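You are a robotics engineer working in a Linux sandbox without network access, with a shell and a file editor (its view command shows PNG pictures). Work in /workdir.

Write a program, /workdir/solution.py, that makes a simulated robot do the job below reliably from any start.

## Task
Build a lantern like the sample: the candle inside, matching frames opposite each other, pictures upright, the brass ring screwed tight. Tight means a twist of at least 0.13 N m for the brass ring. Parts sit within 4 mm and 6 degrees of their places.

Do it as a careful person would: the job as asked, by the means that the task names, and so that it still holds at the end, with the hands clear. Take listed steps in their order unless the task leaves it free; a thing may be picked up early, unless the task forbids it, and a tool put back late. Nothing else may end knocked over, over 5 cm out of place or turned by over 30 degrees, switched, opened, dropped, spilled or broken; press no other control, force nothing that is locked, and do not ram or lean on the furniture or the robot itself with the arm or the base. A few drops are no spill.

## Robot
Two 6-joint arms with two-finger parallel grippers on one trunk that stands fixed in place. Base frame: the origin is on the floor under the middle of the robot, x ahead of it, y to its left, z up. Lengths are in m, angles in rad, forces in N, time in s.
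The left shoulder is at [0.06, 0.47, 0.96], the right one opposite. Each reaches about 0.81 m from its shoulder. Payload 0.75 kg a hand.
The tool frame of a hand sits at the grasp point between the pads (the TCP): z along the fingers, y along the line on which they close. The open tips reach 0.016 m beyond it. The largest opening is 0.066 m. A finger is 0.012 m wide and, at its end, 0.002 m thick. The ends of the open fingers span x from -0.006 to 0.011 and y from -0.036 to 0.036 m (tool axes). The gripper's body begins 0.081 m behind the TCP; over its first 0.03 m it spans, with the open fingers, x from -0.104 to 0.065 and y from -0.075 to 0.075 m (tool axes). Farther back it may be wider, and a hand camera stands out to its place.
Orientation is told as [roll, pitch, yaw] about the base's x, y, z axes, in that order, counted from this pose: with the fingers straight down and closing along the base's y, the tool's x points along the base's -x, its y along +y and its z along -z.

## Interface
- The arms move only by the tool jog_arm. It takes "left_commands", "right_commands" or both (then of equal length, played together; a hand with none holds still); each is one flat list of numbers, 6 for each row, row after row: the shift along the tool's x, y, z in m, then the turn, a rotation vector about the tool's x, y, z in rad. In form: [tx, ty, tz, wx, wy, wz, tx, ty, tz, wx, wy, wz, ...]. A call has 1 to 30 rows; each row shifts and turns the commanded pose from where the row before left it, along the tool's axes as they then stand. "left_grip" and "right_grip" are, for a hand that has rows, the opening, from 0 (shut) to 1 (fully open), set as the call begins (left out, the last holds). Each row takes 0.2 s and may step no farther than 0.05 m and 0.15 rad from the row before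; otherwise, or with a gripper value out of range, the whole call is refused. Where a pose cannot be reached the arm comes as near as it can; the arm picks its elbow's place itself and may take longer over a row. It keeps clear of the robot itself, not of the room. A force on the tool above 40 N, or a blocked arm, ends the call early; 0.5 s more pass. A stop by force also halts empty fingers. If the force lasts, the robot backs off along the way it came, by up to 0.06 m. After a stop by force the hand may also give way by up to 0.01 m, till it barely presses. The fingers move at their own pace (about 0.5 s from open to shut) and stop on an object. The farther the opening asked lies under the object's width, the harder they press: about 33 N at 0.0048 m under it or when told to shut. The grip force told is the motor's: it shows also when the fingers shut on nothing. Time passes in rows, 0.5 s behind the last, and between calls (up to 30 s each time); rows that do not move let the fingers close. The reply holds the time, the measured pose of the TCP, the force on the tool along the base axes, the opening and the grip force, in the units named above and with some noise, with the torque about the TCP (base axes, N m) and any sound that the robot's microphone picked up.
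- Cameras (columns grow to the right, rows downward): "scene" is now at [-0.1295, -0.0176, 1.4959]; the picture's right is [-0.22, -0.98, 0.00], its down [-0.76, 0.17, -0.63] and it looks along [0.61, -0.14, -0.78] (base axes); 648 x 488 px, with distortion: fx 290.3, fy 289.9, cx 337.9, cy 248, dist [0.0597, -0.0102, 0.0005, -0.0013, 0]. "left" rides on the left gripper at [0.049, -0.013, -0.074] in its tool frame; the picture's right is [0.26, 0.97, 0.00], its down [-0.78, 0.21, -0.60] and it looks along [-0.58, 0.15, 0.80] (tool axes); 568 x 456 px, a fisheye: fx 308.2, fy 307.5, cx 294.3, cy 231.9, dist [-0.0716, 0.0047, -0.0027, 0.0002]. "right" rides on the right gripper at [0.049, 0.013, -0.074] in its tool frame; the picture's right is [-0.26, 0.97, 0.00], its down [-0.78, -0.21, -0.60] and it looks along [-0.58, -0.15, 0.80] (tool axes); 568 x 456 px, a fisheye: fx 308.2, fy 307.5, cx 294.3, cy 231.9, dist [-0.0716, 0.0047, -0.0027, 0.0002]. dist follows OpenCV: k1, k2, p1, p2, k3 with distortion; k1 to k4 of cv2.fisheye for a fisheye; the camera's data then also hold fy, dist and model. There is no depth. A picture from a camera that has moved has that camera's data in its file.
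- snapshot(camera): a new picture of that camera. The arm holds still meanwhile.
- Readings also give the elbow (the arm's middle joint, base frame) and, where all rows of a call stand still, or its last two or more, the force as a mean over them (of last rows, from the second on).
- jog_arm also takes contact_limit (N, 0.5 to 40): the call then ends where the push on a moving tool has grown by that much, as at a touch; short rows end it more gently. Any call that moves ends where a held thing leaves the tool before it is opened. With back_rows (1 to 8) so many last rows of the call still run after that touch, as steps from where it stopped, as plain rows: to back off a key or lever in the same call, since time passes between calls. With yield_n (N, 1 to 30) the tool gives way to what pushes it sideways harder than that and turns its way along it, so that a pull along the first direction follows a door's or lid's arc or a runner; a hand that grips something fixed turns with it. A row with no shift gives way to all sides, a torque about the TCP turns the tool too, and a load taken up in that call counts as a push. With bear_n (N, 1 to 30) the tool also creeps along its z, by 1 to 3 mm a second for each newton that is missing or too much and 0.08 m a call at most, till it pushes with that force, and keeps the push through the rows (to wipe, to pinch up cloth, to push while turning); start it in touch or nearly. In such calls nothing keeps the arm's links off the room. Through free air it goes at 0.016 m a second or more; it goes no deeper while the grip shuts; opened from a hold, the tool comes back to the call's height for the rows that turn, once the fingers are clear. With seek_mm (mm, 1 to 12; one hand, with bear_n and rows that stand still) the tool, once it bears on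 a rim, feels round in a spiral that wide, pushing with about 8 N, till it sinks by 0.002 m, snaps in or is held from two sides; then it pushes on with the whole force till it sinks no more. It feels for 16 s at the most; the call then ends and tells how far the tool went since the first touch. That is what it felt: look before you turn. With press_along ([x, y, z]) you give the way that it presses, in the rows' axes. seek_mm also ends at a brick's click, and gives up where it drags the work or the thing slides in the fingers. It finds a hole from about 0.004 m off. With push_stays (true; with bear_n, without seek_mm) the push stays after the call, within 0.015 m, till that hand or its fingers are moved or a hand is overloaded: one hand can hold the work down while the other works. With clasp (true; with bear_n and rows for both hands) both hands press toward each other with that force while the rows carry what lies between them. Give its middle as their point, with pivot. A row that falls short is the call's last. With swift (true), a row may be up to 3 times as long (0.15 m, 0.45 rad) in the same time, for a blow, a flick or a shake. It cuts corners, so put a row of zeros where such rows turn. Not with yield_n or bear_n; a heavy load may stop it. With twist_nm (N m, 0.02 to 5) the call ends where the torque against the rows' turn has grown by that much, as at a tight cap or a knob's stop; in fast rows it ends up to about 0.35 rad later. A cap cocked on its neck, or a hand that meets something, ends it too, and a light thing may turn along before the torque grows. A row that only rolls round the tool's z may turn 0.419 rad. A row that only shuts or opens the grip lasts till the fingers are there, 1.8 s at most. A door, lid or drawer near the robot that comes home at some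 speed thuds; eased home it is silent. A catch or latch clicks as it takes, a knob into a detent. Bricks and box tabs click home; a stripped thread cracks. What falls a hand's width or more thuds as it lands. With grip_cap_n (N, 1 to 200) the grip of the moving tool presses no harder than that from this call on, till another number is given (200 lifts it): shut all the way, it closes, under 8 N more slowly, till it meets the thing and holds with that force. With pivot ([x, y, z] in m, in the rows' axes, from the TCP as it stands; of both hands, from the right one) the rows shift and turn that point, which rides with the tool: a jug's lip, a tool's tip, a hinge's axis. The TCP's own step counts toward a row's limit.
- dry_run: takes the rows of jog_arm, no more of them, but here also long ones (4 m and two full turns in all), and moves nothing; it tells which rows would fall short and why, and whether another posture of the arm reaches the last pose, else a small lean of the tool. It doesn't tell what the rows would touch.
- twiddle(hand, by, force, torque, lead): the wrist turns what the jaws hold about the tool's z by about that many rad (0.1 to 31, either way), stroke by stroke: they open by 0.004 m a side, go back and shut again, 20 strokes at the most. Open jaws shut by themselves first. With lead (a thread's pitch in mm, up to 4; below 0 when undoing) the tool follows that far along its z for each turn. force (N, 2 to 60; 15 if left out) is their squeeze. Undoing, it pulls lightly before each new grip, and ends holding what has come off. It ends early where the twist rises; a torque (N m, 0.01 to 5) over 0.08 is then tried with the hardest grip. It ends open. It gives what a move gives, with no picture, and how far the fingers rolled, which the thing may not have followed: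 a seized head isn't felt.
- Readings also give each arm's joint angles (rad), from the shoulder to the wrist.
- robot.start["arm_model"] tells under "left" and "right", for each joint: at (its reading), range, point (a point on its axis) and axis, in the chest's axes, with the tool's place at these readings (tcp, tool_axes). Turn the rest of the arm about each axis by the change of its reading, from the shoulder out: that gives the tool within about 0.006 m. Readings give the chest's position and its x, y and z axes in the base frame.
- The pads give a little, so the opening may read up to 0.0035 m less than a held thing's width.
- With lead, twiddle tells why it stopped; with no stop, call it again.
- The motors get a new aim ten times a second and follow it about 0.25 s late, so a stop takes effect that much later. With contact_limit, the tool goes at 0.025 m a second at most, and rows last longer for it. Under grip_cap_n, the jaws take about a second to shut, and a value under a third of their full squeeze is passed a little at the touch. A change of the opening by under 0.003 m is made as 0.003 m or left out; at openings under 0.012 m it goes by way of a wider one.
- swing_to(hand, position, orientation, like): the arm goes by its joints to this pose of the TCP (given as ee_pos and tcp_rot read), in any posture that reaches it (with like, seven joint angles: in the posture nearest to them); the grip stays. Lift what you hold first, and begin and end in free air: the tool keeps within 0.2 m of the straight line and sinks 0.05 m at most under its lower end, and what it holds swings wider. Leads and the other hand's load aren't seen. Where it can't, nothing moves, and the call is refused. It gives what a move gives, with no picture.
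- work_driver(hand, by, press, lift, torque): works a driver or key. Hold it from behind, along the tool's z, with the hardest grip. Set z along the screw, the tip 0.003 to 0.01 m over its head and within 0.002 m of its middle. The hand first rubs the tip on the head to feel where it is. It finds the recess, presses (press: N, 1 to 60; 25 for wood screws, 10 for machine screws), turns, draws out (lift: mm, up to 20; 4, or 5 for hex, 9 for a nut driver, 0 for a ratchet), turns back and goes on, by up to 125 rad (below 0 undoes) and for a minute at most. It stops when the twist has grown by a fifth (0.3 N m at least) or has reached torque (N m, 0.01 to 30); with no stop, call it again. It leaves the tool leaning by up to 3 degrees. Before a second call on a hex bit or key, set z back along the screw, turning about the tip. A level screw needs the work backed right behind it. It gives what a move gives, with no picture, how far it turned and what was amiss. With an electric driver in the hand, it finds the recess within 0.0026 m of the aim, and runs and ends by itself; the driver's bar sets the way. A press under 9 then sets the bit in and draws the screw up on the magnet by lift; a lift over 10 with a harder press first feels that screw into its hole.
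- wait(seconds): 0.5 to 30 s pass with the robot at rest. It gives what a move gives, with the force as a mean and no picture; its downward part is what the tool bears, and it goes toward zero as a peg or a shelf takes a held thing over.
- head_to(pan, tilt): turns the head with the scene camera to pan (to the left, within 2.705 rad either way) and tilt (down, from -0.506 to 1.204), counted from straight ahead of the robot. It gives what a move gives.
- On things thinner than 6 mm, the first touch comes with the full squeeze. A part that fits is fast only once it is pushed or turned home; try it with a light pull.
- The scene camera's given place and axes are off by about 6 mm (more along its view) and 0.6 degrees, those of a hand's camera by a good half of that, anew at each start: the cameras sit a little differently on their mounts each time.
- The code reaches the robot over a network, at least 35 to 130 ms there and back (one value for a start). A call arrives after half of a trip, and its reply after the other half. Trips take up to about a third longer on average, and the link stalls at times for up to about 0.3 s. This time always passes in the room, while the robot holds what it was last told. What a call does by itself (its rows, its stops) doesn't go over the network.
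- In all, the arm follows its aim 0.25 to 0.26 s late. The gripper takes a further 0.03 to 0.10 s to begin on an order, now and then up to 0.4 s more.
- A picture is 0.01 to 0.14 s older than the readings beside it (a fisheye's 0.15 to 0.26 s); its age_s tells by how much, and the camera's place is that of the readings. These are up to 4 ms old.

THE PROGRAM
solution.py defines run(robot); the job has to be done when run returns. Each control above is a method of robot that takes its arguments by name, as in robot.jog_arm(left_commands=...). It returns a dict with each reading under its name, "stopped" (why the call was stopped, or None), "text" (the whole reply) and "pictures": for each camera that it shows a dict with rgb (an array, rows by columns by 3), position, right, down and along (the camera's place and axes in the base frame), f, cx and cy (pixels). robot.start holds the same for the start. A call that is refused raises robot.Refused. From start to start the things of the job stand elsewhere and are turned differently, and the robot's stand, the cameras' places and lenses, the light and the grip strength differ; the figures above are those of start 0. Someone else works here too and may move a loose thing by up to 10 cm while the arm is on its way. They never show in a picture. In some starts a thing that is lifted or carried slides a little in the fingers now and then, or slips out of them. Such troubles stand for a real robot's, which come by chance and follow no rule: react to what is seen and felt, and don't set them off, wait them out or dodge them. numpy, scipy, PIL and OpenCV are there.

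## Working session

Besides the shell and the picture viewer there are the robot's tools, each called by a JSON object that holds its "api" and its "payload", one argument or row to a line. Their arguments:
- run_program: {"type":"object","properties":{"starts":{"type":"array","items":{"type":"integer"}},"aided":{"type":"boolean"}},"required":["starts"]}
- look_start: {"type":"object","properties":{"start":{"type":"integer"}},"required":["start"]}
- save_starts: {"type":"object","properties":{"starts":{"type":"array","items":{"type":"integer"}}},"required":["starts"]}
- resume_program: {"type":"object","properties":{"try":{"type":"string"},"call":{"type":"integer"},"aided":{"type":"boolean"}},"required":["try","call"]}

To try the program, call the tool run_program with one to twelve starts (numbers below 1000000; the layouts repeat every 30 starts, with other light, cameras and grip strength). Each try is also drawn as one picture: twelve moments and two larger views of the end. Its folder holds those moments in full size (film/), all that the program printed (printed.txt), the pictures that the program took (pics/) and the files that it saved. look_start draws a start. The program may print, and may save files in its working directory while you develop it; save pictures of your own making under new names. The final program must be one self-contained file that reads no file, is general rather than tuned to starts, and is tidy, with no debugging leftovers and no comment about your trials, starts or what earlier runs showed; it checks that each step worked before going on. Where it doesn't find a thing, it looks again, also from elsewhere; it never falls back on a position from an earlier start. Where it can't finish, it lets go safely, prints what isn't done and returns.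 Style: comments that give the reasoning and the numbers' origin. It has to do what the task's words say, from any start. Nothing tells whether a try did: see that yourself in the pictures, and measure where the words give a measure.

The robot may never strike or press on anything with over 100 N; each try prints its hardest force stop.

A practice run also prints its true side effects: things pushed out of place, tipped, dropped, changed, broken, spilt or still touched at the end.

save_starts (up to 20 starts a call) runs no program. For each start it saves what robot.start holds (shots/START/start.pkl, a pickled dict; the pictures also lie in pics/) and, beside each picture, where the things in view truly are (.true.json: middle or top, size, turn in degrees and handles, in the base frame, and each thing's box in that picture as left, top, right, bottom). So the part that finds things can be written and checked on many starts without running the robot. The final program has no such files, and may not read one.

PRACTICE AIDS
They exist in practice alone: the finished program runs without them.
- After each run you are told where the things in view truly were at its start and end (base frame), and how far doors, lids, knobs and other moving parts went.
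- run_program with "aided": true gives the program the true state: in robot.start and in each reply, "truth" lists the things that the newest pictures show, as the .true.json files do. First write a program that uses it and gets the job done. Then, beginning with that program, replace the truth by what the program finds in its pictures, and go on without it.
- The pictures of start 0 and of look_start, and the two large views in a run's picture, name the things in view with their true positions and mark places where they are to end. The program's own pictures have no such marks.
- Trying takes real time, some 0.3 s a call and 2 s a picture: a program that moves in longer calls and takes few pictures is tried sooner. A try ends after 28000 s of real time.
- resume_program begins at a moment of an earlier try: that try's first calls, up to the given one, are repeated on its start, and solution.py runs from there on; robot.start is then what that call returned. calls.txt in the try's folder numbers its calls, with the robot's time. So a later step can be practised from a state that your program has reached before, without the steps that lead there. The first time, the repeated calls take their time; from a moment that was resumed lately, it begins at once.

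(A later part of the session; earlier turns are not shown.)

```bash
cd /workdir && ls . src dev runs | head -120 && wc -l src/*.py
```

```text
.:
__pycache__
bak
dev
pics
runs
shots
solution.py
src
start0
tmp

dev:
bench.py
bench_make.py
dbg.py
dry.py
dryall.sh
e1.py
e10.py
e11.py
e12.py
e2.py
e3.py
e4.py
e5.py
e6.py
e7.py
e8.py
e9.py
fake.py
fit0.py
kin0.py
m.py
mk.sh
mont.py
n.sh
off.py
setup.py
summ.py
tune.py
vis0.py
xk.py
xlib.py

runs:
003_start0
004_start0
005_start0
006_start0
007_start0
008_start0
008_start2
008_start3
008_start8
009_start0
009_start1
010_start10
010_start11
010_start5
010_start9
011_start10
011_start12
011_start3
011_start9
012_start13
012_start20
012_start4
012_start9
013_start13
013_start20
013_start4
013_start9
014_start12
014_start2
014_start28
014_start7
015_start30
015_start39
016_start30
016_start31
016_start32
016_start37
017_start31
017_start33
017_start34
017_start35
018_start31
018_start35
018_start38
018_start40

src:
a_geometry.py
b_arm.py
c_shapes.py
d_vision.py
e_survey.py
f_cell.py
g_scout.py
h_job.py
   96 src/a_geometry.py
  301 src/b_arm.py
  244 src/c_shapes.py
  315 src/d_vision.py
   77 src/e_survey.py
  139 src/f_cell.py
  232 src/g_scout.py
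  431 src/h_job.py
 1835 total
```

```bash
cd /workdir && cat src/h_job.py
```

```text
# ------------------------------------------------------------------ the job

def tilted(point, azimuths=(0,)):
    """Grips at a point, from the upright one to those that reach farther."""
    return [pointing(point, azimuth, tilt * DEG) for azimuth in azimuths
            for tilt in (0, 10, 15, 20, 25, 30, 35, 40, 45, -20, -30, -40)]


# The jaws' opening before a grip, and the least and most that it reads in a
# good one: the width of what is gripped, less up to 4 mm that the pads give.
Jaws = collections.namedtuple('Jaws', 'opening least most')
# How a kind of part is handled: the grips to choose from, the turns that leave
# it the same, the jaws, how deep it sits in its place, from how high over that
# it comes down, and how it is watched meanwhile: the height over its place
# that the other camera looks at, from what distance and slant.
Handling = collections.namedtuple(
    'Handling', 'grips turns jaws deep lift watch')
FROM_ABOVE = (0.05, 0.27, 45)
POST_HANDLING = Handling(tilted((0, 0, 0.104)), QUARTERS, Jaws(0.040, 0.012, 0.018),
                         HOLE_DEEP, 0.05, FROM_ABOVE)
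# A frame comes down between two posts, so a tilted hand holds it nearer to
# its own end of the top rail, to stay clear of the post there.
FRAME_HANDLING = Handling(
    [pointing((-back * MM, 0, 0.104), 0, tilt * DEG) for tilt, back in (
        (0, 0), (10, 0), (15, 0), (20, 0), (20, 10), (25, 10), (25, 20),
        (30, 20), (35, 20), (35, 28), (40, 28), (45, 28))],
    HALVES, Jaws(0.034, 0.007, 0.014), HOLE_DEEP, 0.128, FROM_ABOVE)
CANDLE_HANDLING = Handling(tilted((0, 0, 0.045)),
                           spun(np.eye(4), range(0, 360, 15)), Jaws(0.056, 0.033, 0.04),
                           HOLE_DEEP, 0.04, FROM_ABOVE)
ROOF_HANDLING = Handling(tilted((0, 0, CAP_TOP)), QUARTERS, Jaws(0.056, 0.032, 0.039),
                         SKIRT_DEEP, 0.04, (0.04, 0.31, 70))
# The ring is pinched across its eye, the fingertips just over its nut.
EYE_JAWS = Jaws(0.014, 0.003, 0.007)
NUT_JAWS = Jaws(0.044, 0.020, 0.037)        # they may catch the eye as well
RIB_JAWS = Jaws(0.032, 0.021, 0.026)
# The pads leave a held thing free only in their own plane, its x-z plane.
IN_HAND = np.r_[3 * MM, 1 * MM, 2 * MM, 0.4 * DEG, 2 * DEG, 0.4 * DEG]
SET_DOWN = doubt(0.5, 4, 0.5, 0.5)
# The 0.13 N m asked for, and as much again for friction that the torque's
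# reading may hold.
TIGHT = 0.3
TRIES = 5


def spiral(k):
    """The k-th of some shifts that fill a disc evenly, from its middle out."""
    return shift(*0.4 * MM * np.sqrt(k) * level(2.4 * k))


class Job(Scout):

    # -------------------------------------------------------------- gripping

    def take(self, arm, thing, grip, jaws):
        """Come down on a thing with open jaws, and shut them on it."""
        arm.grip(jaws.opening)
        self.travel(arm, thing.T @ grip @ BACK)
        self.measure(arm, thing)
        arm.glide([thing.T @ grip @ shift(z=-back) for back in (0.03, 0.01, 0)])
        NOTE('take miss', arm.miss() * 1e3)
        arm.grip(0)
        NOTE('width', arm.width, arm.squeeze)
        if not jaws.least < arm.width < jaws.most:
            self.let_go(arm, jaws)
            raise Trouble(f'the jaws have missed the {thing.name}')
        # The jaws bring the thing to their middle and square it to them.
        off = twist_of(inv(thing.T @ grip) @ arm.tool()) * [1, 0, 1, 0, 1, 0]
        arm.load, arm.hold, arm.held_width = thing, inv(grip @ twist(off)), arm.width

    def let_go(self, arm, jaws):
        """Open the jaws and draw them back."""
        if arm.load:
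            arm.load.T = arm.tool() @ arm.hold
        arm.load, arm.goal = None, arm.tool()
        arm.push[:] = 0
        arm.grip(max(jaws.opening, arm.width + 8 * MM))
        arm.move(arm.goal @ BACK, step=0.012)

    def sight_load(self, arm, seat):
        """See how the load sits in the jaws now; it may have slid."""
        self.sight(arm, arm.load, seat, IN_HAND)
        arm.hold = inv(arm.tool()) @ arm.load.T

    def park(self, arm):
        if norm(arm.goal[:3, 3] - self.home(arm)[:3, 3]) > 0.02:
            self.travel(arm, self.home(arm))

    # ----------------------------------------------------------------- steps

    def explore(self):
        """Calibrate both arms and find all things. Till then the hands keep
        over the tallest parts, and higher still where the sample may be."""
        left, right = self.link.arms
        for arm in (left, right):
            arm.swing(self.home(arm))
        self.zones += [Body('unseen', Shape().solid(corners), np.eye(4))
                       for corners in (box(1, 2, 0.7, 0.875, 0.7),
                                       box(0.6, 0.4, 0.7, 1.01, 0.45, -0.65))]
        # Each search begins beside the last thing found, the first one in the
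        # middle of the table.
        self.base = Body('base', BASE, standing((0.42, -0.04, TABLE), 0), LOOSE)
        self.attempt(self.calibrate, left)
        self.board = Body('board', BOARD, standing(
            self.base.T[:3, 3] + 0.24 * Y, -np.pi / 2), LOOSE)
        self.attempt(self.find_rack)
        self.park(left)
        self.attempt(self.calibrate, right)

        def beside(thing, x, y, z):
            return standing((thing.T[0, 3] + x, thing.T[1, 3] + y, z), 0)

        self.roof = Body('roof', ROOF, beside(self.base, 0, -0.29, TRAY_FLOOR), LOOSE)
        self.attempt(self.search, right, self.roof)
        sample = Body('sample', ROOF, beside(self.roof, 0, -0.21, SAMPLE_ROOF), LOOSE)
        self.attempt(self.search, right, sample)
        sample.shape = SAMPLE
        self.things += [self.base, self.roof, sample]
        self.candle = Body('candle', CANDLE, beside(self.roof, 0.03, 0.125, TRAY_FLOOR),
                           doubt(10, 3, 0.7, 0.01))
        self.attempt(self.search, right, self.candle, [0])
        self.things.append(self.candle)
        self.zones = [PLATFORM]
        self.ring = Body('ring', RING, beside(self.roof, -0.04, 0.125, TRAY_FLOOR), doubt(3, 3, 2, 5))

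    def bring_base(self):
        """Slide the base to the table's front, square to it and next to the
        board: only there can the arms reach both its holes and the parts. It
        is taken by the rib between a slot and the candle's recess."""
        arm, base = self.right, self.base
        front = carry(self.board.T, BOARD.dots)[:, 0].min()
        spot = Body('spot', BASE, standing(
            (front + 0.04, self.board.T[1, 3] - 0.25, TABLE), 0))
        while spot.gap(self.board) > 0.012:
            spot.T = shift(y=2 * MM) @ spot.T
        grips = sorted(tilted((0, 0.031, 0.034), (0, np.pi)),
                       key=lambda T: T[2, 2])
        ends = [spot.T @ quarter for quarter in QUARTERS]
        _, grip, start, _ = self.grasp_for(
            [arm], base, grips, [base.T @ quarter for quarter in QUARTERS],
            ends, 0.06, RIB_JAWS.opening)
        base.relabel(start)
        self.take(arm, base, grip, RIB_JAWS)
        try:
            self.measure(arm, base)
            end = max((T for T in ends if arm.reaches(T @ grip, 8 * MM)),
                      key=lambda T: T[:3, 0] @ base.T[:3, 0]) @ grip
            arm.move(shift(z=3 * MM) @ arm.goal, shift(z=3 * MM) @ end, end,
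                     step=0.01)
        finally:
            self.let_go(arm, RIB_JAWS)
        self.measure(arm, base)
        base.relabel(max((base.T @ quarter for quarter in QUARTERS),
                         key=lambda T: T[0, 0]))
        off = twist_of(inv(spot.T) @ base.T)
        if norm(off[:2]) > 0.015 or abs(off[5]) > 8 * DEG:
            raise Trouble('the base has not come along')

    def fetch(self, part, place, how, arms):
        """Take a part, with a grip in which it can be set into its place."""
        # The jaws must not shut on the eye of a ring that rides on the part.
        starts = [part.T @ T for T in how.turns]
        clear = [T for T in starts
                 if all(abs(T[:3, 1] @ rider.T[:3, 0]) < np.cos(30 * DEG)
                        for rider in part.riders)]
        plan = functools.partial(
            self.grasp_for, arms, part, how.grips, lift=how.lift,
            width=how.jaws.opening,
            ends=[self.base.T @ place @ T for T in how.turns])
        try:
            arm, grip, start, _ = plan(clear)
        except Trouble:
            arm, grip, start, _ = plan(starts)
        NOTE('=====', part.name, arm.hand, 'tilt', round(np.arccos(-grip[2, 2]) / DEG), grip[0, 3])
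        part.relabel(start)
        self.park(self.other(arm))
        self.take(arm, part, grip, how.jaws)
        if self.carrier(part):
            self.carrier(part).riders.remove(part)
        arm.move(shift(z=0.02) @ arm.goal, step=0.005)
        NOTE('lifted', (arm.tool() - arm.goal)[:3, 3] * 1e3, arm.force)
        arm.grasp = grip
        return arm

    def insert(self, arm, place, how):
        """Set the load into its place on the base. It is dabbed at the hole,
        each time after a new look, and pushed on only once it has sunk in."""
        deep = how.deep

        def pose(height):
            return self.base.T @ place @ shift(z=deep + height) @ inv(arm.hold)

        def foot():
            return twist_of(inv(self.base.T @ place @ shift(z=deep))
                            @ arm.tool() @ arm.hold)

        self.travel(arm, arm.above(pose(-deep), how.lift))
        self.watch(arm, carry(self.base.T @ place, how.watch[0] * Z),
                   pose(-deep), *how.watch[1:])
        self.sight_load(arm, self.base)
        heights = np.r_[np.arange(how.lift - deep - 0.01, 0.025, -0.03), 0.018]
        arm.glide([arm.above(pose(-deep), deep + h) for h in heights], arm.hold)
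        for dab in range(8):
            self.sight_load(arm, self.base)
            aside = spiral(dab)
            arm.glide([aside @ pose(h * MM) for h in (12, 7, 3)], arm.hold)
            NOTE('hover', foot() * 1e3)
            arm.move(aside @ pose(-4 * MM), step=1 * MM, rest=1)
            NOTE('try', dab, foot() * 1e3)
            if foot()[2] < -1.2 * MM:
                arm.move(pose(-deep / 2 - 2 * MM), step=2 * MM, rest=1)
                NOTE('half', foot() * 1e3)
            if foot()[2] < -0.3 * deep:
                arm.move(pose(-deep - 2 * MM), step=2 * MM, rest=1)
                NOTE('down', foot() * 1e3)
            if foot()[2] < -0.55 * deep:
                return
            arm.move(pose(0.018), step=0.006)
        raise Trouble(f'the {arm.load.name} does not go in')

    def mount(self, part, place, how, arms):
        """Bring a part to its place on the base, and see that it sits."""
        arm = next((arm for arm in arms if arm.load is part), None)
        arm = arm or self.fetch(part, place, how, arms)
        end = self.easiest(arm, part, [self.base.T @ place @ T for T in how.turns],
                           arm.grasp, how.lift, how.jaws.opening)
        if end is None:
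            raise Trouble(f'the {part.name} cannot be brought to its place')
        place = inv(self.base.T) @ end
        self.insert(arm, place, how)
        self.let_go(arm, how.jaws)
        part.T = self.base.T @ place
        self.sight(arm, part, self.base, SET_DOWN)
        if part.support < SURE:
            raise self.lose(part)
        off = twist_of(inv(self.base.T @ place) @ part.T)
        NOTE('final', off * 1e3)
        if norm(off[:2]) > 4 * MM or off[2] > 3 * MM or norm(off[3:]) > 3 * DEG:
            raise Trouble(f'the {part.name} does not sit in its place')
        part.T = self.base.T @ place
        self.base.riders.append(part)

    def stand_ring(self, spot):
        """A lying ring is taken by its nut with the hand tilted over the eye,
        and set down with the hand tilted the other way. Where there is no
        room for that, it is first laid down afresh."""
        arm, ring = self.right, self.ring
        for _ in range(4):
            if lean_of(ring.T) < 15 * DEG:
                return
            nut = carry(ring.T, NUT_HIGH / 2 * Z)
            in_nut = inv(standing(nut, heading(-ring.T[:, 2]))) @ ring.T

            def grips(*angles):
                return [inv(in_nut) @ pointing((0, 0, 0), 0, tilt * DEG)
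                        @ turn(roll * DEG * Z) @ shift(z=-0.01)
                        for tilt, roll in angles]

            def plan(choice, starts, ends):
                return self.grasp_for([arm], ring, choice, starts, ends, 0.05,
                                      NUT_JAWS.opening)

            slanted = grips((47, 0), (41, 180))
            upright, lying = ([T @ in_nut for T in spun(middle, range(0, 360, 15))]
                              for middle in (shift(*spot + 9 * MM * Z) @ turn(88 * DEG * Y),
                                             shift(*spot + NUT_RADIUS * Z)))
            try:
                _, grip, _, end = plan(slanted, [ring.T], upright)
            except Trouble:
                _, _, end, _ = plan(slanted, lying, upright)
                _, grip, _, end = plan(grips((0, 0), (0, 180)), [ring.T], [end])
            NOTE('===== ring', 'tilt', round(np.arccos(-(ring.T @ grip)[2, 2].clip(-1, 1)) / DEG), round(lean_of(end) / DEG))
            self.take(arm, ring, grip, NUT_JAWS)
            arm.move(shift(z=0.05) @ arm.goal, step=0.01)
            end = end @ inv(arm.hold)
            self.travel(arm, shift(z=0.03) @ end)
            arm.glide([shift(z=h * MM) @ end for h in (15, 6, -2)], arm.hold)
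            NOTE('set', arm.miss() * 1e3, arm.width)
            self.let_go(arm, NUT_JAWS)
            self.find_ring()
        raise Trouble('the ring does not stand up')

    def pinch_ring(self):
        """Take the upright ring by its eye, with the wrist turned back."""
        arm, ring = self.right, self.ring
        grip = pointing((0, 0, 0.028), 0, 0)
        ring.relabel(min((ring.T @ half for half in HALVES), key=lambda T:
                         abs(arm.ik(T @ grip)[5] + 70 * DEG)))
        self.take(arm, ring, grip, EYE_JAWS)

    def start_ring(self):
        """Set the ring on the stud. A nut that is within a millimetre of it
        sinks by 2.5 mm before the thread takes."""
        arm, ring, roof = self.right, self.ring, self.roof
        if not arm.load:
            ring.T = standing(ring.T[:3, 3], heading(ring.T[:, 0]))
            self.pinch_ring()
            arm.move(shift(z=0.09) @ arm.goal, step=0.01)

        # The other camera is to see the eye from about the front, and the
        # wrist is to have a long first stroke before it.
        stud = standing(carry(roof.T, STUD_TOP * Z),
                        heading(roof.T[:3, 3] - self.left.shoulder))
        stud = min(spun(stud, (50, 70, 90, 110, 130, 230, 250, 270, 290, 310)),
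                   key=lambda T: abs(arm.ik(T @ inv(arm.hold))[5] + 120 * DEG))

        def place(height):
            return standing(carry(roof.T, (STUD_TOP + height) * Z),
                            heading(stud[:, 0]))

        def pose(height):
            return place(height) @ inv(arm.hold)

        def foot():
            return twist_of(inv(place(0)) @ arm.tool() @ arm.hold)

        self.travel(arm, pose(0.03))
        self.watch(arm, place(0)[:3, 3], pose(0), 0.27, 65)
        self.sight_load(arm, roof)
        arm.glide([pose(0.02), pose(0.012)], arm.hold)
        for dab in range(14):
            self.sight_load(arm, roof)
            aside = spiral(dab)
            arm.glide([aside @ pose(h * MM) for h in (8, 5, 2)], arm.hold)
            NOTE('hover', foot() * 1e3)
            arm.move(aside @ pose(-4 * MM), step=1 * MM, rest=1)
            NOTE('try', dab, foot() * 1e3)
            self.sight_load(arm, roof)
            NOTE('seen', foot() * 1e3)
            if foot()[2] < -1.5 * MM and norm(foot()[:2]) < 5 * MM:
                roof.riders.append(ring)
                return
            arm.move(pose(0.012), step=0.006)
        raise Trouble('the ring does not go on the stud')

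    def turn_ring(self, force):
        """One clockwise stroke, bearing down; True if the ring is tight. The
        steps are short, since the roof turns along once the nut has seated."""
        arm = self.right
        arm.press(force)
        before = arm.torque[2]
        while arm.aim[5] < 110 * DEG:
            arm.roll(12 * DEG)
            NOTE('  roll', round(arm.aim[5] / DEG), 'lag', round((arm.aim[5] - arm.q[5]) * 1e3, 1), round(before, 2), arm.torque[2], arm.force, arm.width, (arm.tool() - arm.goal)[:3, 3] * 1e3)
            if arm.torque[2] - max(before, 0) > TIGHT:
                return True
        return False

    def screw_ring(self, spot):
        """Screw the ring down by half turns while the roof is in the tray,
        where bearing down on it keeps it from turning along."""
        arm, ring, roof = self.right, self.ring, self.roof
        if ring not in roof.riders:
            if not arm.load:
                self.stand_ring(spot)
            self.start_ring()
        for stroke in range(16):
            if not arm.load:
                self.pinch_ring()
            height = (inv(roof.T) @ ring.T)[2, 3] - CAP_TOP
            NOTE('stroke', stroke, 'height', round(height * 1e3, 1), roof.T[:2, 3] * 1e3, round(heading(roof.T[:, 0]) / DEG, 1))
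            try:
                tight = self.turn_ring(min(4 + 2 * stroke, 14))
                arm.goal = arm.tool()
                arm.press(0)
            finally:
                self.let_go(arm, EYE_JAWS)
            ring.T = standing(carry(roof.T, (CAP_TOP + np.clip(height - 0.5 * MM, 0, 5 * MM)) * Z), heading(ring.T[:, 0]))
            if tight:
                self.measure(arm, ring)
                NOTE('tight', twist_of(inv(roof.T) @ ring.T) * 1e3)
                return
        raise Trouble('the ring does not get tight')

    # ------------------------------------------------------------- mishaps

    def recover(self):
        """Get both arms clear, and seek what is not where it was."""
        for arm in self.link.arms:
            arm.push[:] = 0
            arm.goal = arm.tool()
            if arm.load and arm.width < arm.held_width - 3 * MM:
                arm.load.T = arm.tool() @ arm.hold
                self.lose(arm.load)
                arm.load = None
            if arm.goal[2, 3] < 1.0:
                arm.move(arm.raised(arm.goal, 0.05), step=0.012)
            if arm.stopped:
                arm.swing(arm.fk(arm.q))
            self.park(arm)
        while self.lost:
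            self.locate(self.lost[0])
            self.lost.pop(0)

    def attempt(self, step, *arguments):
        """Do a step. Each step can take up from wherever a mishap left it."""
        for tried in range(TRIES):
            try:
                if tried:
                    self.recover()
                return step(*arguments)
            except Trouble as trouble:
                NOTE('TROUBLE', trouble)
                print(f'Trying again: {trouble}.')
                last = trouble
        raise last

    def build(self):
        arms = self.link.arms
        self.explore()
        self.attempt(self.bring_base)
        floor = BASE_HIGH - HOLE_DEEP
        spot = np.r_[self.candle.T[:2, 3], TRAY_FLOOR]
        self.attempt(self.mount, self.candle, shift(z=floor), CANDLE_HANDLING, [self.right])
        self.park(self.left)
        self.attempt(self.find_ring)
        self.things.append(self.ring)
        self.attempt(self.screw_ring, spot)
        posts, frames = self.board.riders[:4], self.board.riders[4:]
        for post, side in zip(posts, (3, 2, 0, 1)):
            self.attempt(self.mount, post, QUARTERS[side] @ shift(HOLES_AT, HOLES_AT, floor), POST_HANDLING, arms)
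        frames = [frames[k] for k in (2, 1, 0, 3)]
        pair = [frame_ for frame_ in frames if frame_.shape is frames[0].shape]
        others = [frame_ for frame_ in frames if frame_ not in pair]
        for frame_, side in zip((pair[0], *others, pair[1]), (3, 0, 2, 1)):
            self.attempt(self.mount, frame_, QUARTERS[side] @ shift(0, HOLES_AT, floor), FRAME_HANDLING, arms)
        self.attempt(self.mount, self.roof, shift(z=floor + POST_LONG - SKIRT_DEEP), ROOF_HANDLING, [self.right])
        for arm in arms:
            self.park(arm)
```

```bash
cd /workdir && cat src/a_geometry.py src/b_arm.py
```

```text
import collections
import functools
import itertools

import cv2
import numpy as np
from scipy.optimize import least_squares
from scipy.spatial import ConvexHull
from scipy.spatial.transform import Rotation

MM = 0.001
DEG = np.pi / 180
X, Y, Z = np.eye(3)


class Trouble(Exception):
    """A step did not work; the message says what was seen or felt."""


# ---------------------------------------------------------------- geometry
# A pose is a 4 x 4 matrix; a twist is a shift and a rotation vector.

def shift(x=0.0, y=0.0, z=0.0):
    T = np.eye(4)
    T[:3, 3] = x, y, z
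    return T


def turn(vector):
    T = np.eye(4)
    T[:3, :3] = cv2.Rodrigues(np.asarray(vector, float))[0]
    return T


def frame(origin, x, y, z):
    T = shift(*origin)
    T[:3, :3] = np.column_stack([x, y, z])
    return T


def twist(six):
    return shift(*six[:3]) @ turn(six[3:])


def twist_of(T):
    return np.r_[T[:3, 3], Rotation.from_matrix(T[:3, :3]).as_rotvec()]


def inv(T):
    return np.linalg.inv(T)


def carry(T, points):
    return np.asarray(points) @ T[:3, :3].T + T[:3, 3]


def unit(v):
    return v / (np.linalg.norm(v, axis=-1, keepdims=True) + 1e-12)


def norm(v):
    return np.linalg.norm(v, axis=-1)


def wrap(angle, period=2 * np.pi):
    return (angle + period / 2) % period - period / 2


def heading(v):
    return np.arctan2(v[1], v[0])


def level(azimuth):
    return np.array([np.cos(azimuth), np.sin(azimuth), 0.0])


def standing(position, yaw):
    return shift(*position) @ turn(yaw * Z)


def spun(T, degrees):
    """A pose, turned about the plumb line by each of some angles."""
    return [standing(T[:3, 3], angle * DEG) @ shift(*-T[:3, 3]) @ T
            for angle in degrees]


def lean_of(T):
    """The angle between a thing's own z and the vertical."""
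    return np.arccos(np.clip(T[2, 2], -1, 1))


def pointing(position, azimuth, tilt):
    """A tool pose with level jaws: the fingers point down, tilted towards
    the azimuth, and the hand's camera is on the side that they come from."""
    return standing(position, azimuth) @ turn((np.pi - tilt) * Y)


# -------------------------------------------------------------------- arms
# Link lengths and joint ranges as robot.start["arm_model"] gives them.
ELBOW = np.array([0.0595, 0.0, 0.3])
FOREARM = 0.3
WRIST_TO_TCP = 0.1998
JOINT_LOW = np.array([-3.054, -1.815, 0.035, -3.054, -1.833, -3.054])
JOINT_HIGH = np.array([3.054, 1.222, 3.107, 3.054, 2.199, 3.054])
STRETCH = 0.598        # shoulder to wrist; the elbow is straight at 0.606
OPENING = 0.066
PADS_AT = 0.007        # the pads' middle, beyond the TCP
STIFFNESS = np.array([300, 265, 227, 100, 100, 100])    # N m a radian
STRIDE = 0.025         # of a row in free air


class Arm:
    """One arm, moved in true coordinates.

    Two things lie between a command and the true tool: the dead band of each
    joint, which shows in the readings, and an offset of each joint, which
    shows only in pictures (see Survey). Both are taken out here.
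    """

    def __init__(self, link, hand):
        self.link, self.hand = link, hand
        side = 1 if hand == 'left' else -1
        self.shoulder = np.array([0.06, 0.47 * side, 0.9601])
        self.sense = np.array([-side, 1, 1, -side, 1, -side])
        self.offsets = np.zeros(6)
        self.read(link.robot.start)
        picture = link.robot.start['pictures'][hand]
        self.told_mount = inv(self.fk(self.q)) @ camera_pose(picture)
        self.mount = self.told_mount.copy()
        self.load = None                # the Body in the jaws,
        self.hold = np.eye(4)           # its pose in the tool frame,
        self.grasp = np.eye(4)          # the grip that was meant,
        self.held_width = 0.0           # and the opening that it gave
        self.stopped = False            # whether the command may be astray
        self.resume(self.fk(self.q))

    def resume(self, command):
        """Take up from a commanded pose that the robot has set itself."""
        self.command, self.goal = command, self.tool()
        self.aim = self.q.copy()        # the joint readings that are meant
        self.trim = np.zeros(6)         # what feedback has added to them
        self.push = np.zeros(6)         # and what makes the tool press
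        self.way = np.zeros(6)          # the edge of its band a joint is at

    def elbow(self, q):
        return (shift(*self.shoulder) @ turn(q[0] * Z) @ turn(q[1] * Y)
                @ shift(*ELBOW) @ turn(q[2] * Y))

    def fk(self, q):
        return (self.elbow(q) @ shift(z=FOREARM) @ turn(q[3] * Z)
                @ turn(q[4] * Y) @ turn(q[5] * Z) @ shift(z=WRIST_TO_TCP))

    def jacobian(self, q, tip=np.eye(4)):
        back = inv(self.fk(q) @ tip)
        return np.column_stack([twist_of(back @ self.fk(q + d) @ tip) / 1e-6
                                for d in np.eye(6) * 1e-6])

    def wrist(self, T):
        return T[:3, 3] - WRIST_TO_TCP * T[:3, 2]

    def stretch(self, T):
        return norm(self.wrist(T) - self.shoulder)

    def ik(self, T):
        """Joint angles with the elbow up and the wrist bent down."""
        w = self.wrist(T) - self.shoulder
        upper = norm(ELBOW)
        cosine = (w @ w - upper ** 2 - FOREARM ** 2) / (2 * upper * FOREARM)
        bend = np.arccos(np.clip(cosine, -1, 1))
        crank = np.arctan2(ELBOW[0], ELBOW[2])
        rise = np.arctan2(norm(w[:2]), w[2]) - np.arctan2(
            FOREARM * np.sin(bend), upper + FOREARM * np.cos(bend))
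        M = (turn(heading(w) * Z) @ turn((rise + bend) * Y)).T @ T
        return np.array([heading(w), rise - crank, bend + crank,
                         np.arctan2(M[1, 2], M[0, 2]),
                         np.arccos(np.clip(M[2, 2], -1, 1)),
                         np.arctan2(M[2, 1], -M[2, 0])])

    def reaches(self, T, spare=0.0):
        """Whether a true pose is in reach, with some metres to spare, and
        clear of the arm's own foot, its stops and the straight wrist."""
        q = self.ik(T) - self.offsets
        margin = 0.05 + 5 * spare
        return (self.stretch(T) < STRETCH - spare
                and norm(T[:2, 3] - self.shoulder[:2]) > 0.2
                and 0.42 < q[2] < 2.65 - margin
                and q[4] > 0.15 + margin and abs(q[3]) < 2.0
                and (q > JOINT_LOW + margin).all()
                and (q < JOINT_HIGH - margin).all())

    def read(self, reply):
        # Angles are told to 0.1 degree but the TCP's place to 0.1 mm, so the
        # joints are mended to agree with that place.
        q = np.delete(reply[self.hand + '_joint angles'], 2) * self.sense
        T = self.fk(q)
        J = self.jacobian(q)[:3]
        off = T[:3, :3].T @ (reply[self.hand + '_ee_pos'] - T[:3, 3])
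        self.q = q + J.T @ np.linalg.solve(J @ J.T + 0.005 * np.eye(3), off)
        self.width = reply[self.hand + '_gripper_width']
        self.squeeze = reply[self.hand + '_finger_force']
        self.force = np.array(reply[self.hand + '_ft_force'])
        self.torque = np.array(reply[self.hand + '_ft_torque'])

    def tool(self):
        return self.fk(self.q + self.offsets)

    def bodies(self, T, width=None):
        """The hand and the forearm with the tool at a pose: with the jaws
        open so wide, or else as they are and with their load."""
        bodies = [Body('hand', hand_shape(round(width or self.width, 3)), T),
                  Body('forearm', FOREARM_SHAPE, self.elbow(self.ik(T)))]
        if self.load and not width:
            bodies.append(Body('load', self.load.shape, T @ self.hold))
        return bodies

    def raised(self, T, rise):
        """The pose so much higher, drawn in if that is out of reach."""
        T = shift(z=rise) @ T
        w = self.wrist(T) - self.shoulder
        limit = np.sqrt(max((STRETCH - 5 * MM) ** 2 - w[2] ** 2, 0.01))
        return shift(*w[:2] * min(limit / norm(w[:2]) - 1, 0)) @ T

    def above(self, T, lift):
        """The pose so much higher. Where the reach ends it lies aside by up
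        to a fifth of that, along the jaws' line: there the parts leave room."""
        aside = T[:3, 1] * np.sign(T[:3, 1] @ (self.shoulder - T[:3, 3]))
        for share in np.linspace(0, 0.2, 5):
            high = shift(*lift * (Z + share * aside)) @ T
            if self.reaches(high, 8 * MM):
                break
        return high

    def swing(self, T):
        """Go by the joints. This also ties the command to a known pose."""
        rpy = Rotation.from_matrix(T[:3, :3] @ np.diag([-1, 1, -1]))
        self.link.call('swing_to', hand=self.hand, position=T[:3, 3].tolist(),
                       orientation=rpy.as_euler('xyz').tolist(),
                       like=np.insert(self.ik(T) * self.sense, 2, 0).tolist())
        self.resume(T)
        self.stopped = False

    def line(self, start, goal, step):
        """Poses from start to goal, or None if one is out of reach. The wrist
        goes straight, since that line never leaves the ball of reach."""
        spin = twist_of(inv(start) @ goal)[3:]
        length = norm(goal[:3, 3] - start[:3, 3])
        a, b = self.wrist(start), self.wrist(goal)
        spins = [spin]
        if norm(spin) > 1.5:            # the wrist's stop may be in the way
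            spins.append(spin - 2 * np.pi * unit(spin))
        for spin in spins:
            count = int(np.ceil(max(length, norm(spin) / 4, 1e-6) / step))
            poses = []
            for s in np.arange(1, count + 1) / count:
                T = start @ turn(s * spin)
                T[:3, 3] = a + s * (b - a) + WRIST_TO_TCP * T[:3, 2]
                poses.append(T)
            joints = np.array([self.ik(T) for T in [start] + poses])
            if (abs(np.diff(joints, axis=0)).max() < 0.7
                    and all(self.reaches(T, -3 * MM) for T in poses[1:])
                    and self.reaches(goal, -3 * MM)):
                return poses
        return None

    def play(self, commands, **options):
        """Send commanded poses as rows; True if they all ran."""
        rows = []
        for T in commands:
            six = twist_of(inv(self.command) @ T)
            count = int(max(norm(six[:3]) / 0.048, norm(six[3:]) / 0.14)) + 1
            start = self.command
            for s in np.arange(1, count + 1) / count:
                ahead = start @ twist(s * six)
                rows.append(twist_of(inv(self.command) @ ahead))
                self.command = ahead
        for first in range(0, len(rows), 30):
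            options[self.hand + '_commands'] = np.ravel(
                rows[first:first + 30]).tolist()
            reply = self.link.call('jog_arm', **options)
            if reply['stopped'] or 'out of reach' in reply['text']:
                self.resume(self.fk(self.q))
                self.stopped = True
                return False
        return True

    def band(self, q):
        """Friction leaves each joint anywhere in a band beside its command.
        These are the bands' middles and half widths (rad), fitted to logged
        moves. The shoulder's grows with the lever of the arm's weight."""
        T = self.fk(q)
        middle = (0.35 * self.elbow(q)[:3, 3] + 0.4 * self.wrist(T)
                  + 0.25 * T[:3, 3])
        lever = (middle - self.shoulder) @ level(q[0])
        return (np.array([0.8, 4 + 50 * lever, 6.5, 0, 0.5, 0]) * 1e-3,
                np.array([2.3, 6 + 35 * lever, 7, 2.5, 2.5, 2.5]) * 1e-3)

    def drive(self, aims, rest, **options):
        """Take the joints through a list of readings, then rest for some
        rows. The command of a joint that reverses jumps across its band."""
        commands = []
        for aim in aims:
            moving = abs(aim - self.aim) > 4e-4
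            way = np.where(moving, np.sign(aim - self.aim), self.way)
            middle, half = self.band(aim)
            if not commands and (way != self.way).any():
                commands.append(self.fk(self.aim - middle + way * half))
            self.way, self.aim = way, np.where(moving, aim, self.aim)
            commands.append(self.fk(self.aim - middle + way * half))
        if not self.play(commands + commands[-1:] * rest, **options):
            raise Trouble(f'the {self.hand} arm was stopped on its way')

    def path(self, start, goals, step=STRIDE):
        """Poses through the goals, with a halt at each corner, which the
        lagging arm would cut otherwise."""
        poses = []
        for a, b in zip([start, *goals], goals):
            leg = self.line(a, b, step)
            if leg is None:
                return None
            poses += [a] + leg
        return poses

    def move(self, *goals, step=STRIDE, rest=0, **options):
        """Go through true poses, by so many metres a row. A goal beyond a
        contact is a gentle push, of about 0.4 N a millimetre."""
        poses = self.path(self.goal, goals, step)
        if poses is None:
            raise Trouble(f'a pose is out of reach of the {self.hand} arm')
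        self.goal = poses[-1]
        extra = self.trim + self.push - self.offsets
        self.drive([self.ik(T) + extra for T in poses[1:]], rest, **options)

    def miss(self, tip=np.eye(4)):
        """The twist from a point that rides with the tool to its goal."""
        return twist_of(inv(self.tool() @ tip) @ self.goal @ tip)

    def learn(self, gain, tip=np.eye(4)):
        """Trim the next moves by a share of what the last one has missed.
        Errors that hardly move the point are scatter, and are left."""
        weight = np.array([1, 1, 1, 0.1, 0.1, 0.1])
        J = weight[:, None] * self.jacobian(self.q, tip)
        self.trim += np.linalg.solve(J.T @ J + 6e-4 * np.eye(6),
                                     J.T @ (weight * gain * self.miss(tip)))

    def glide(self, goals, tip=np.eye(4)):
        """Come down through goals in a row, in free air. The joints then
        keep their ways, so that their misses stay alike and can be trimmed
        away, down to the 0.5 mm by which each row scatters."""
        for goal in goals:
            self.move(goal, step=0.008, rest=1)
            # A stretched arm misses its height by up to 9 mm.
            if (self.tool() - goal)[2, 3] > 14 * MM:
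                raise Trouble(f'the {self.hand} hand has met something')
            self.learn(0.5, tip)

    def press(self, force):
        """Bear straight down on what the tool touches, from now on. A lower
        goal would also shove it outward, by 0.6 mm a millimetre; so each
        joint is set back by just the torque that this force asks of it."""
        J = self.jacobian(self.q)[:3]
        self.push = -force * self.tool()[2, :3] @ J / STIFFNESS
        self.move(self.goal, rest=2)

    def roll(self, angle):
        """Turn the last joint alone, so that the others keep up their push."""
        self.goal = self.goal @ turn(angle * Z)
        self.drive([self.aim + angle * np.eye(6)[5]], 0)

    def grip(self, width):
        """Set the jaws' opening (m); 0 shuts them on what is between."""
        self.play([self.command], grip_cap_n=200,
                  **{self.hand + '_grip': float(min(width / OPENING, 1))})


def camera_pose(picture):
    T = frame(picture['position'], picture['right'], picture['down'],
              picture['along'])
    return twist(twist_of(T))


class Link:
    """The robot, with the arms' readings kept up to date."""

    def __init__(self, robot):
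        self.robot = robot
        self.arms = [Arm(self, 'left'), Arm(self, 'right')]

    def call(self, name, **arguments):
        try:
            reply = getattr(self.robot, name)(**arguments)
        except self.robot.Refused as refusal:
            raise Trouble(f'{name} was refused: {refusal}') from None
        if 'left_ee_pos' in reply:
            for arm in self.arms:
                arm.read(reply)
        return reply
```

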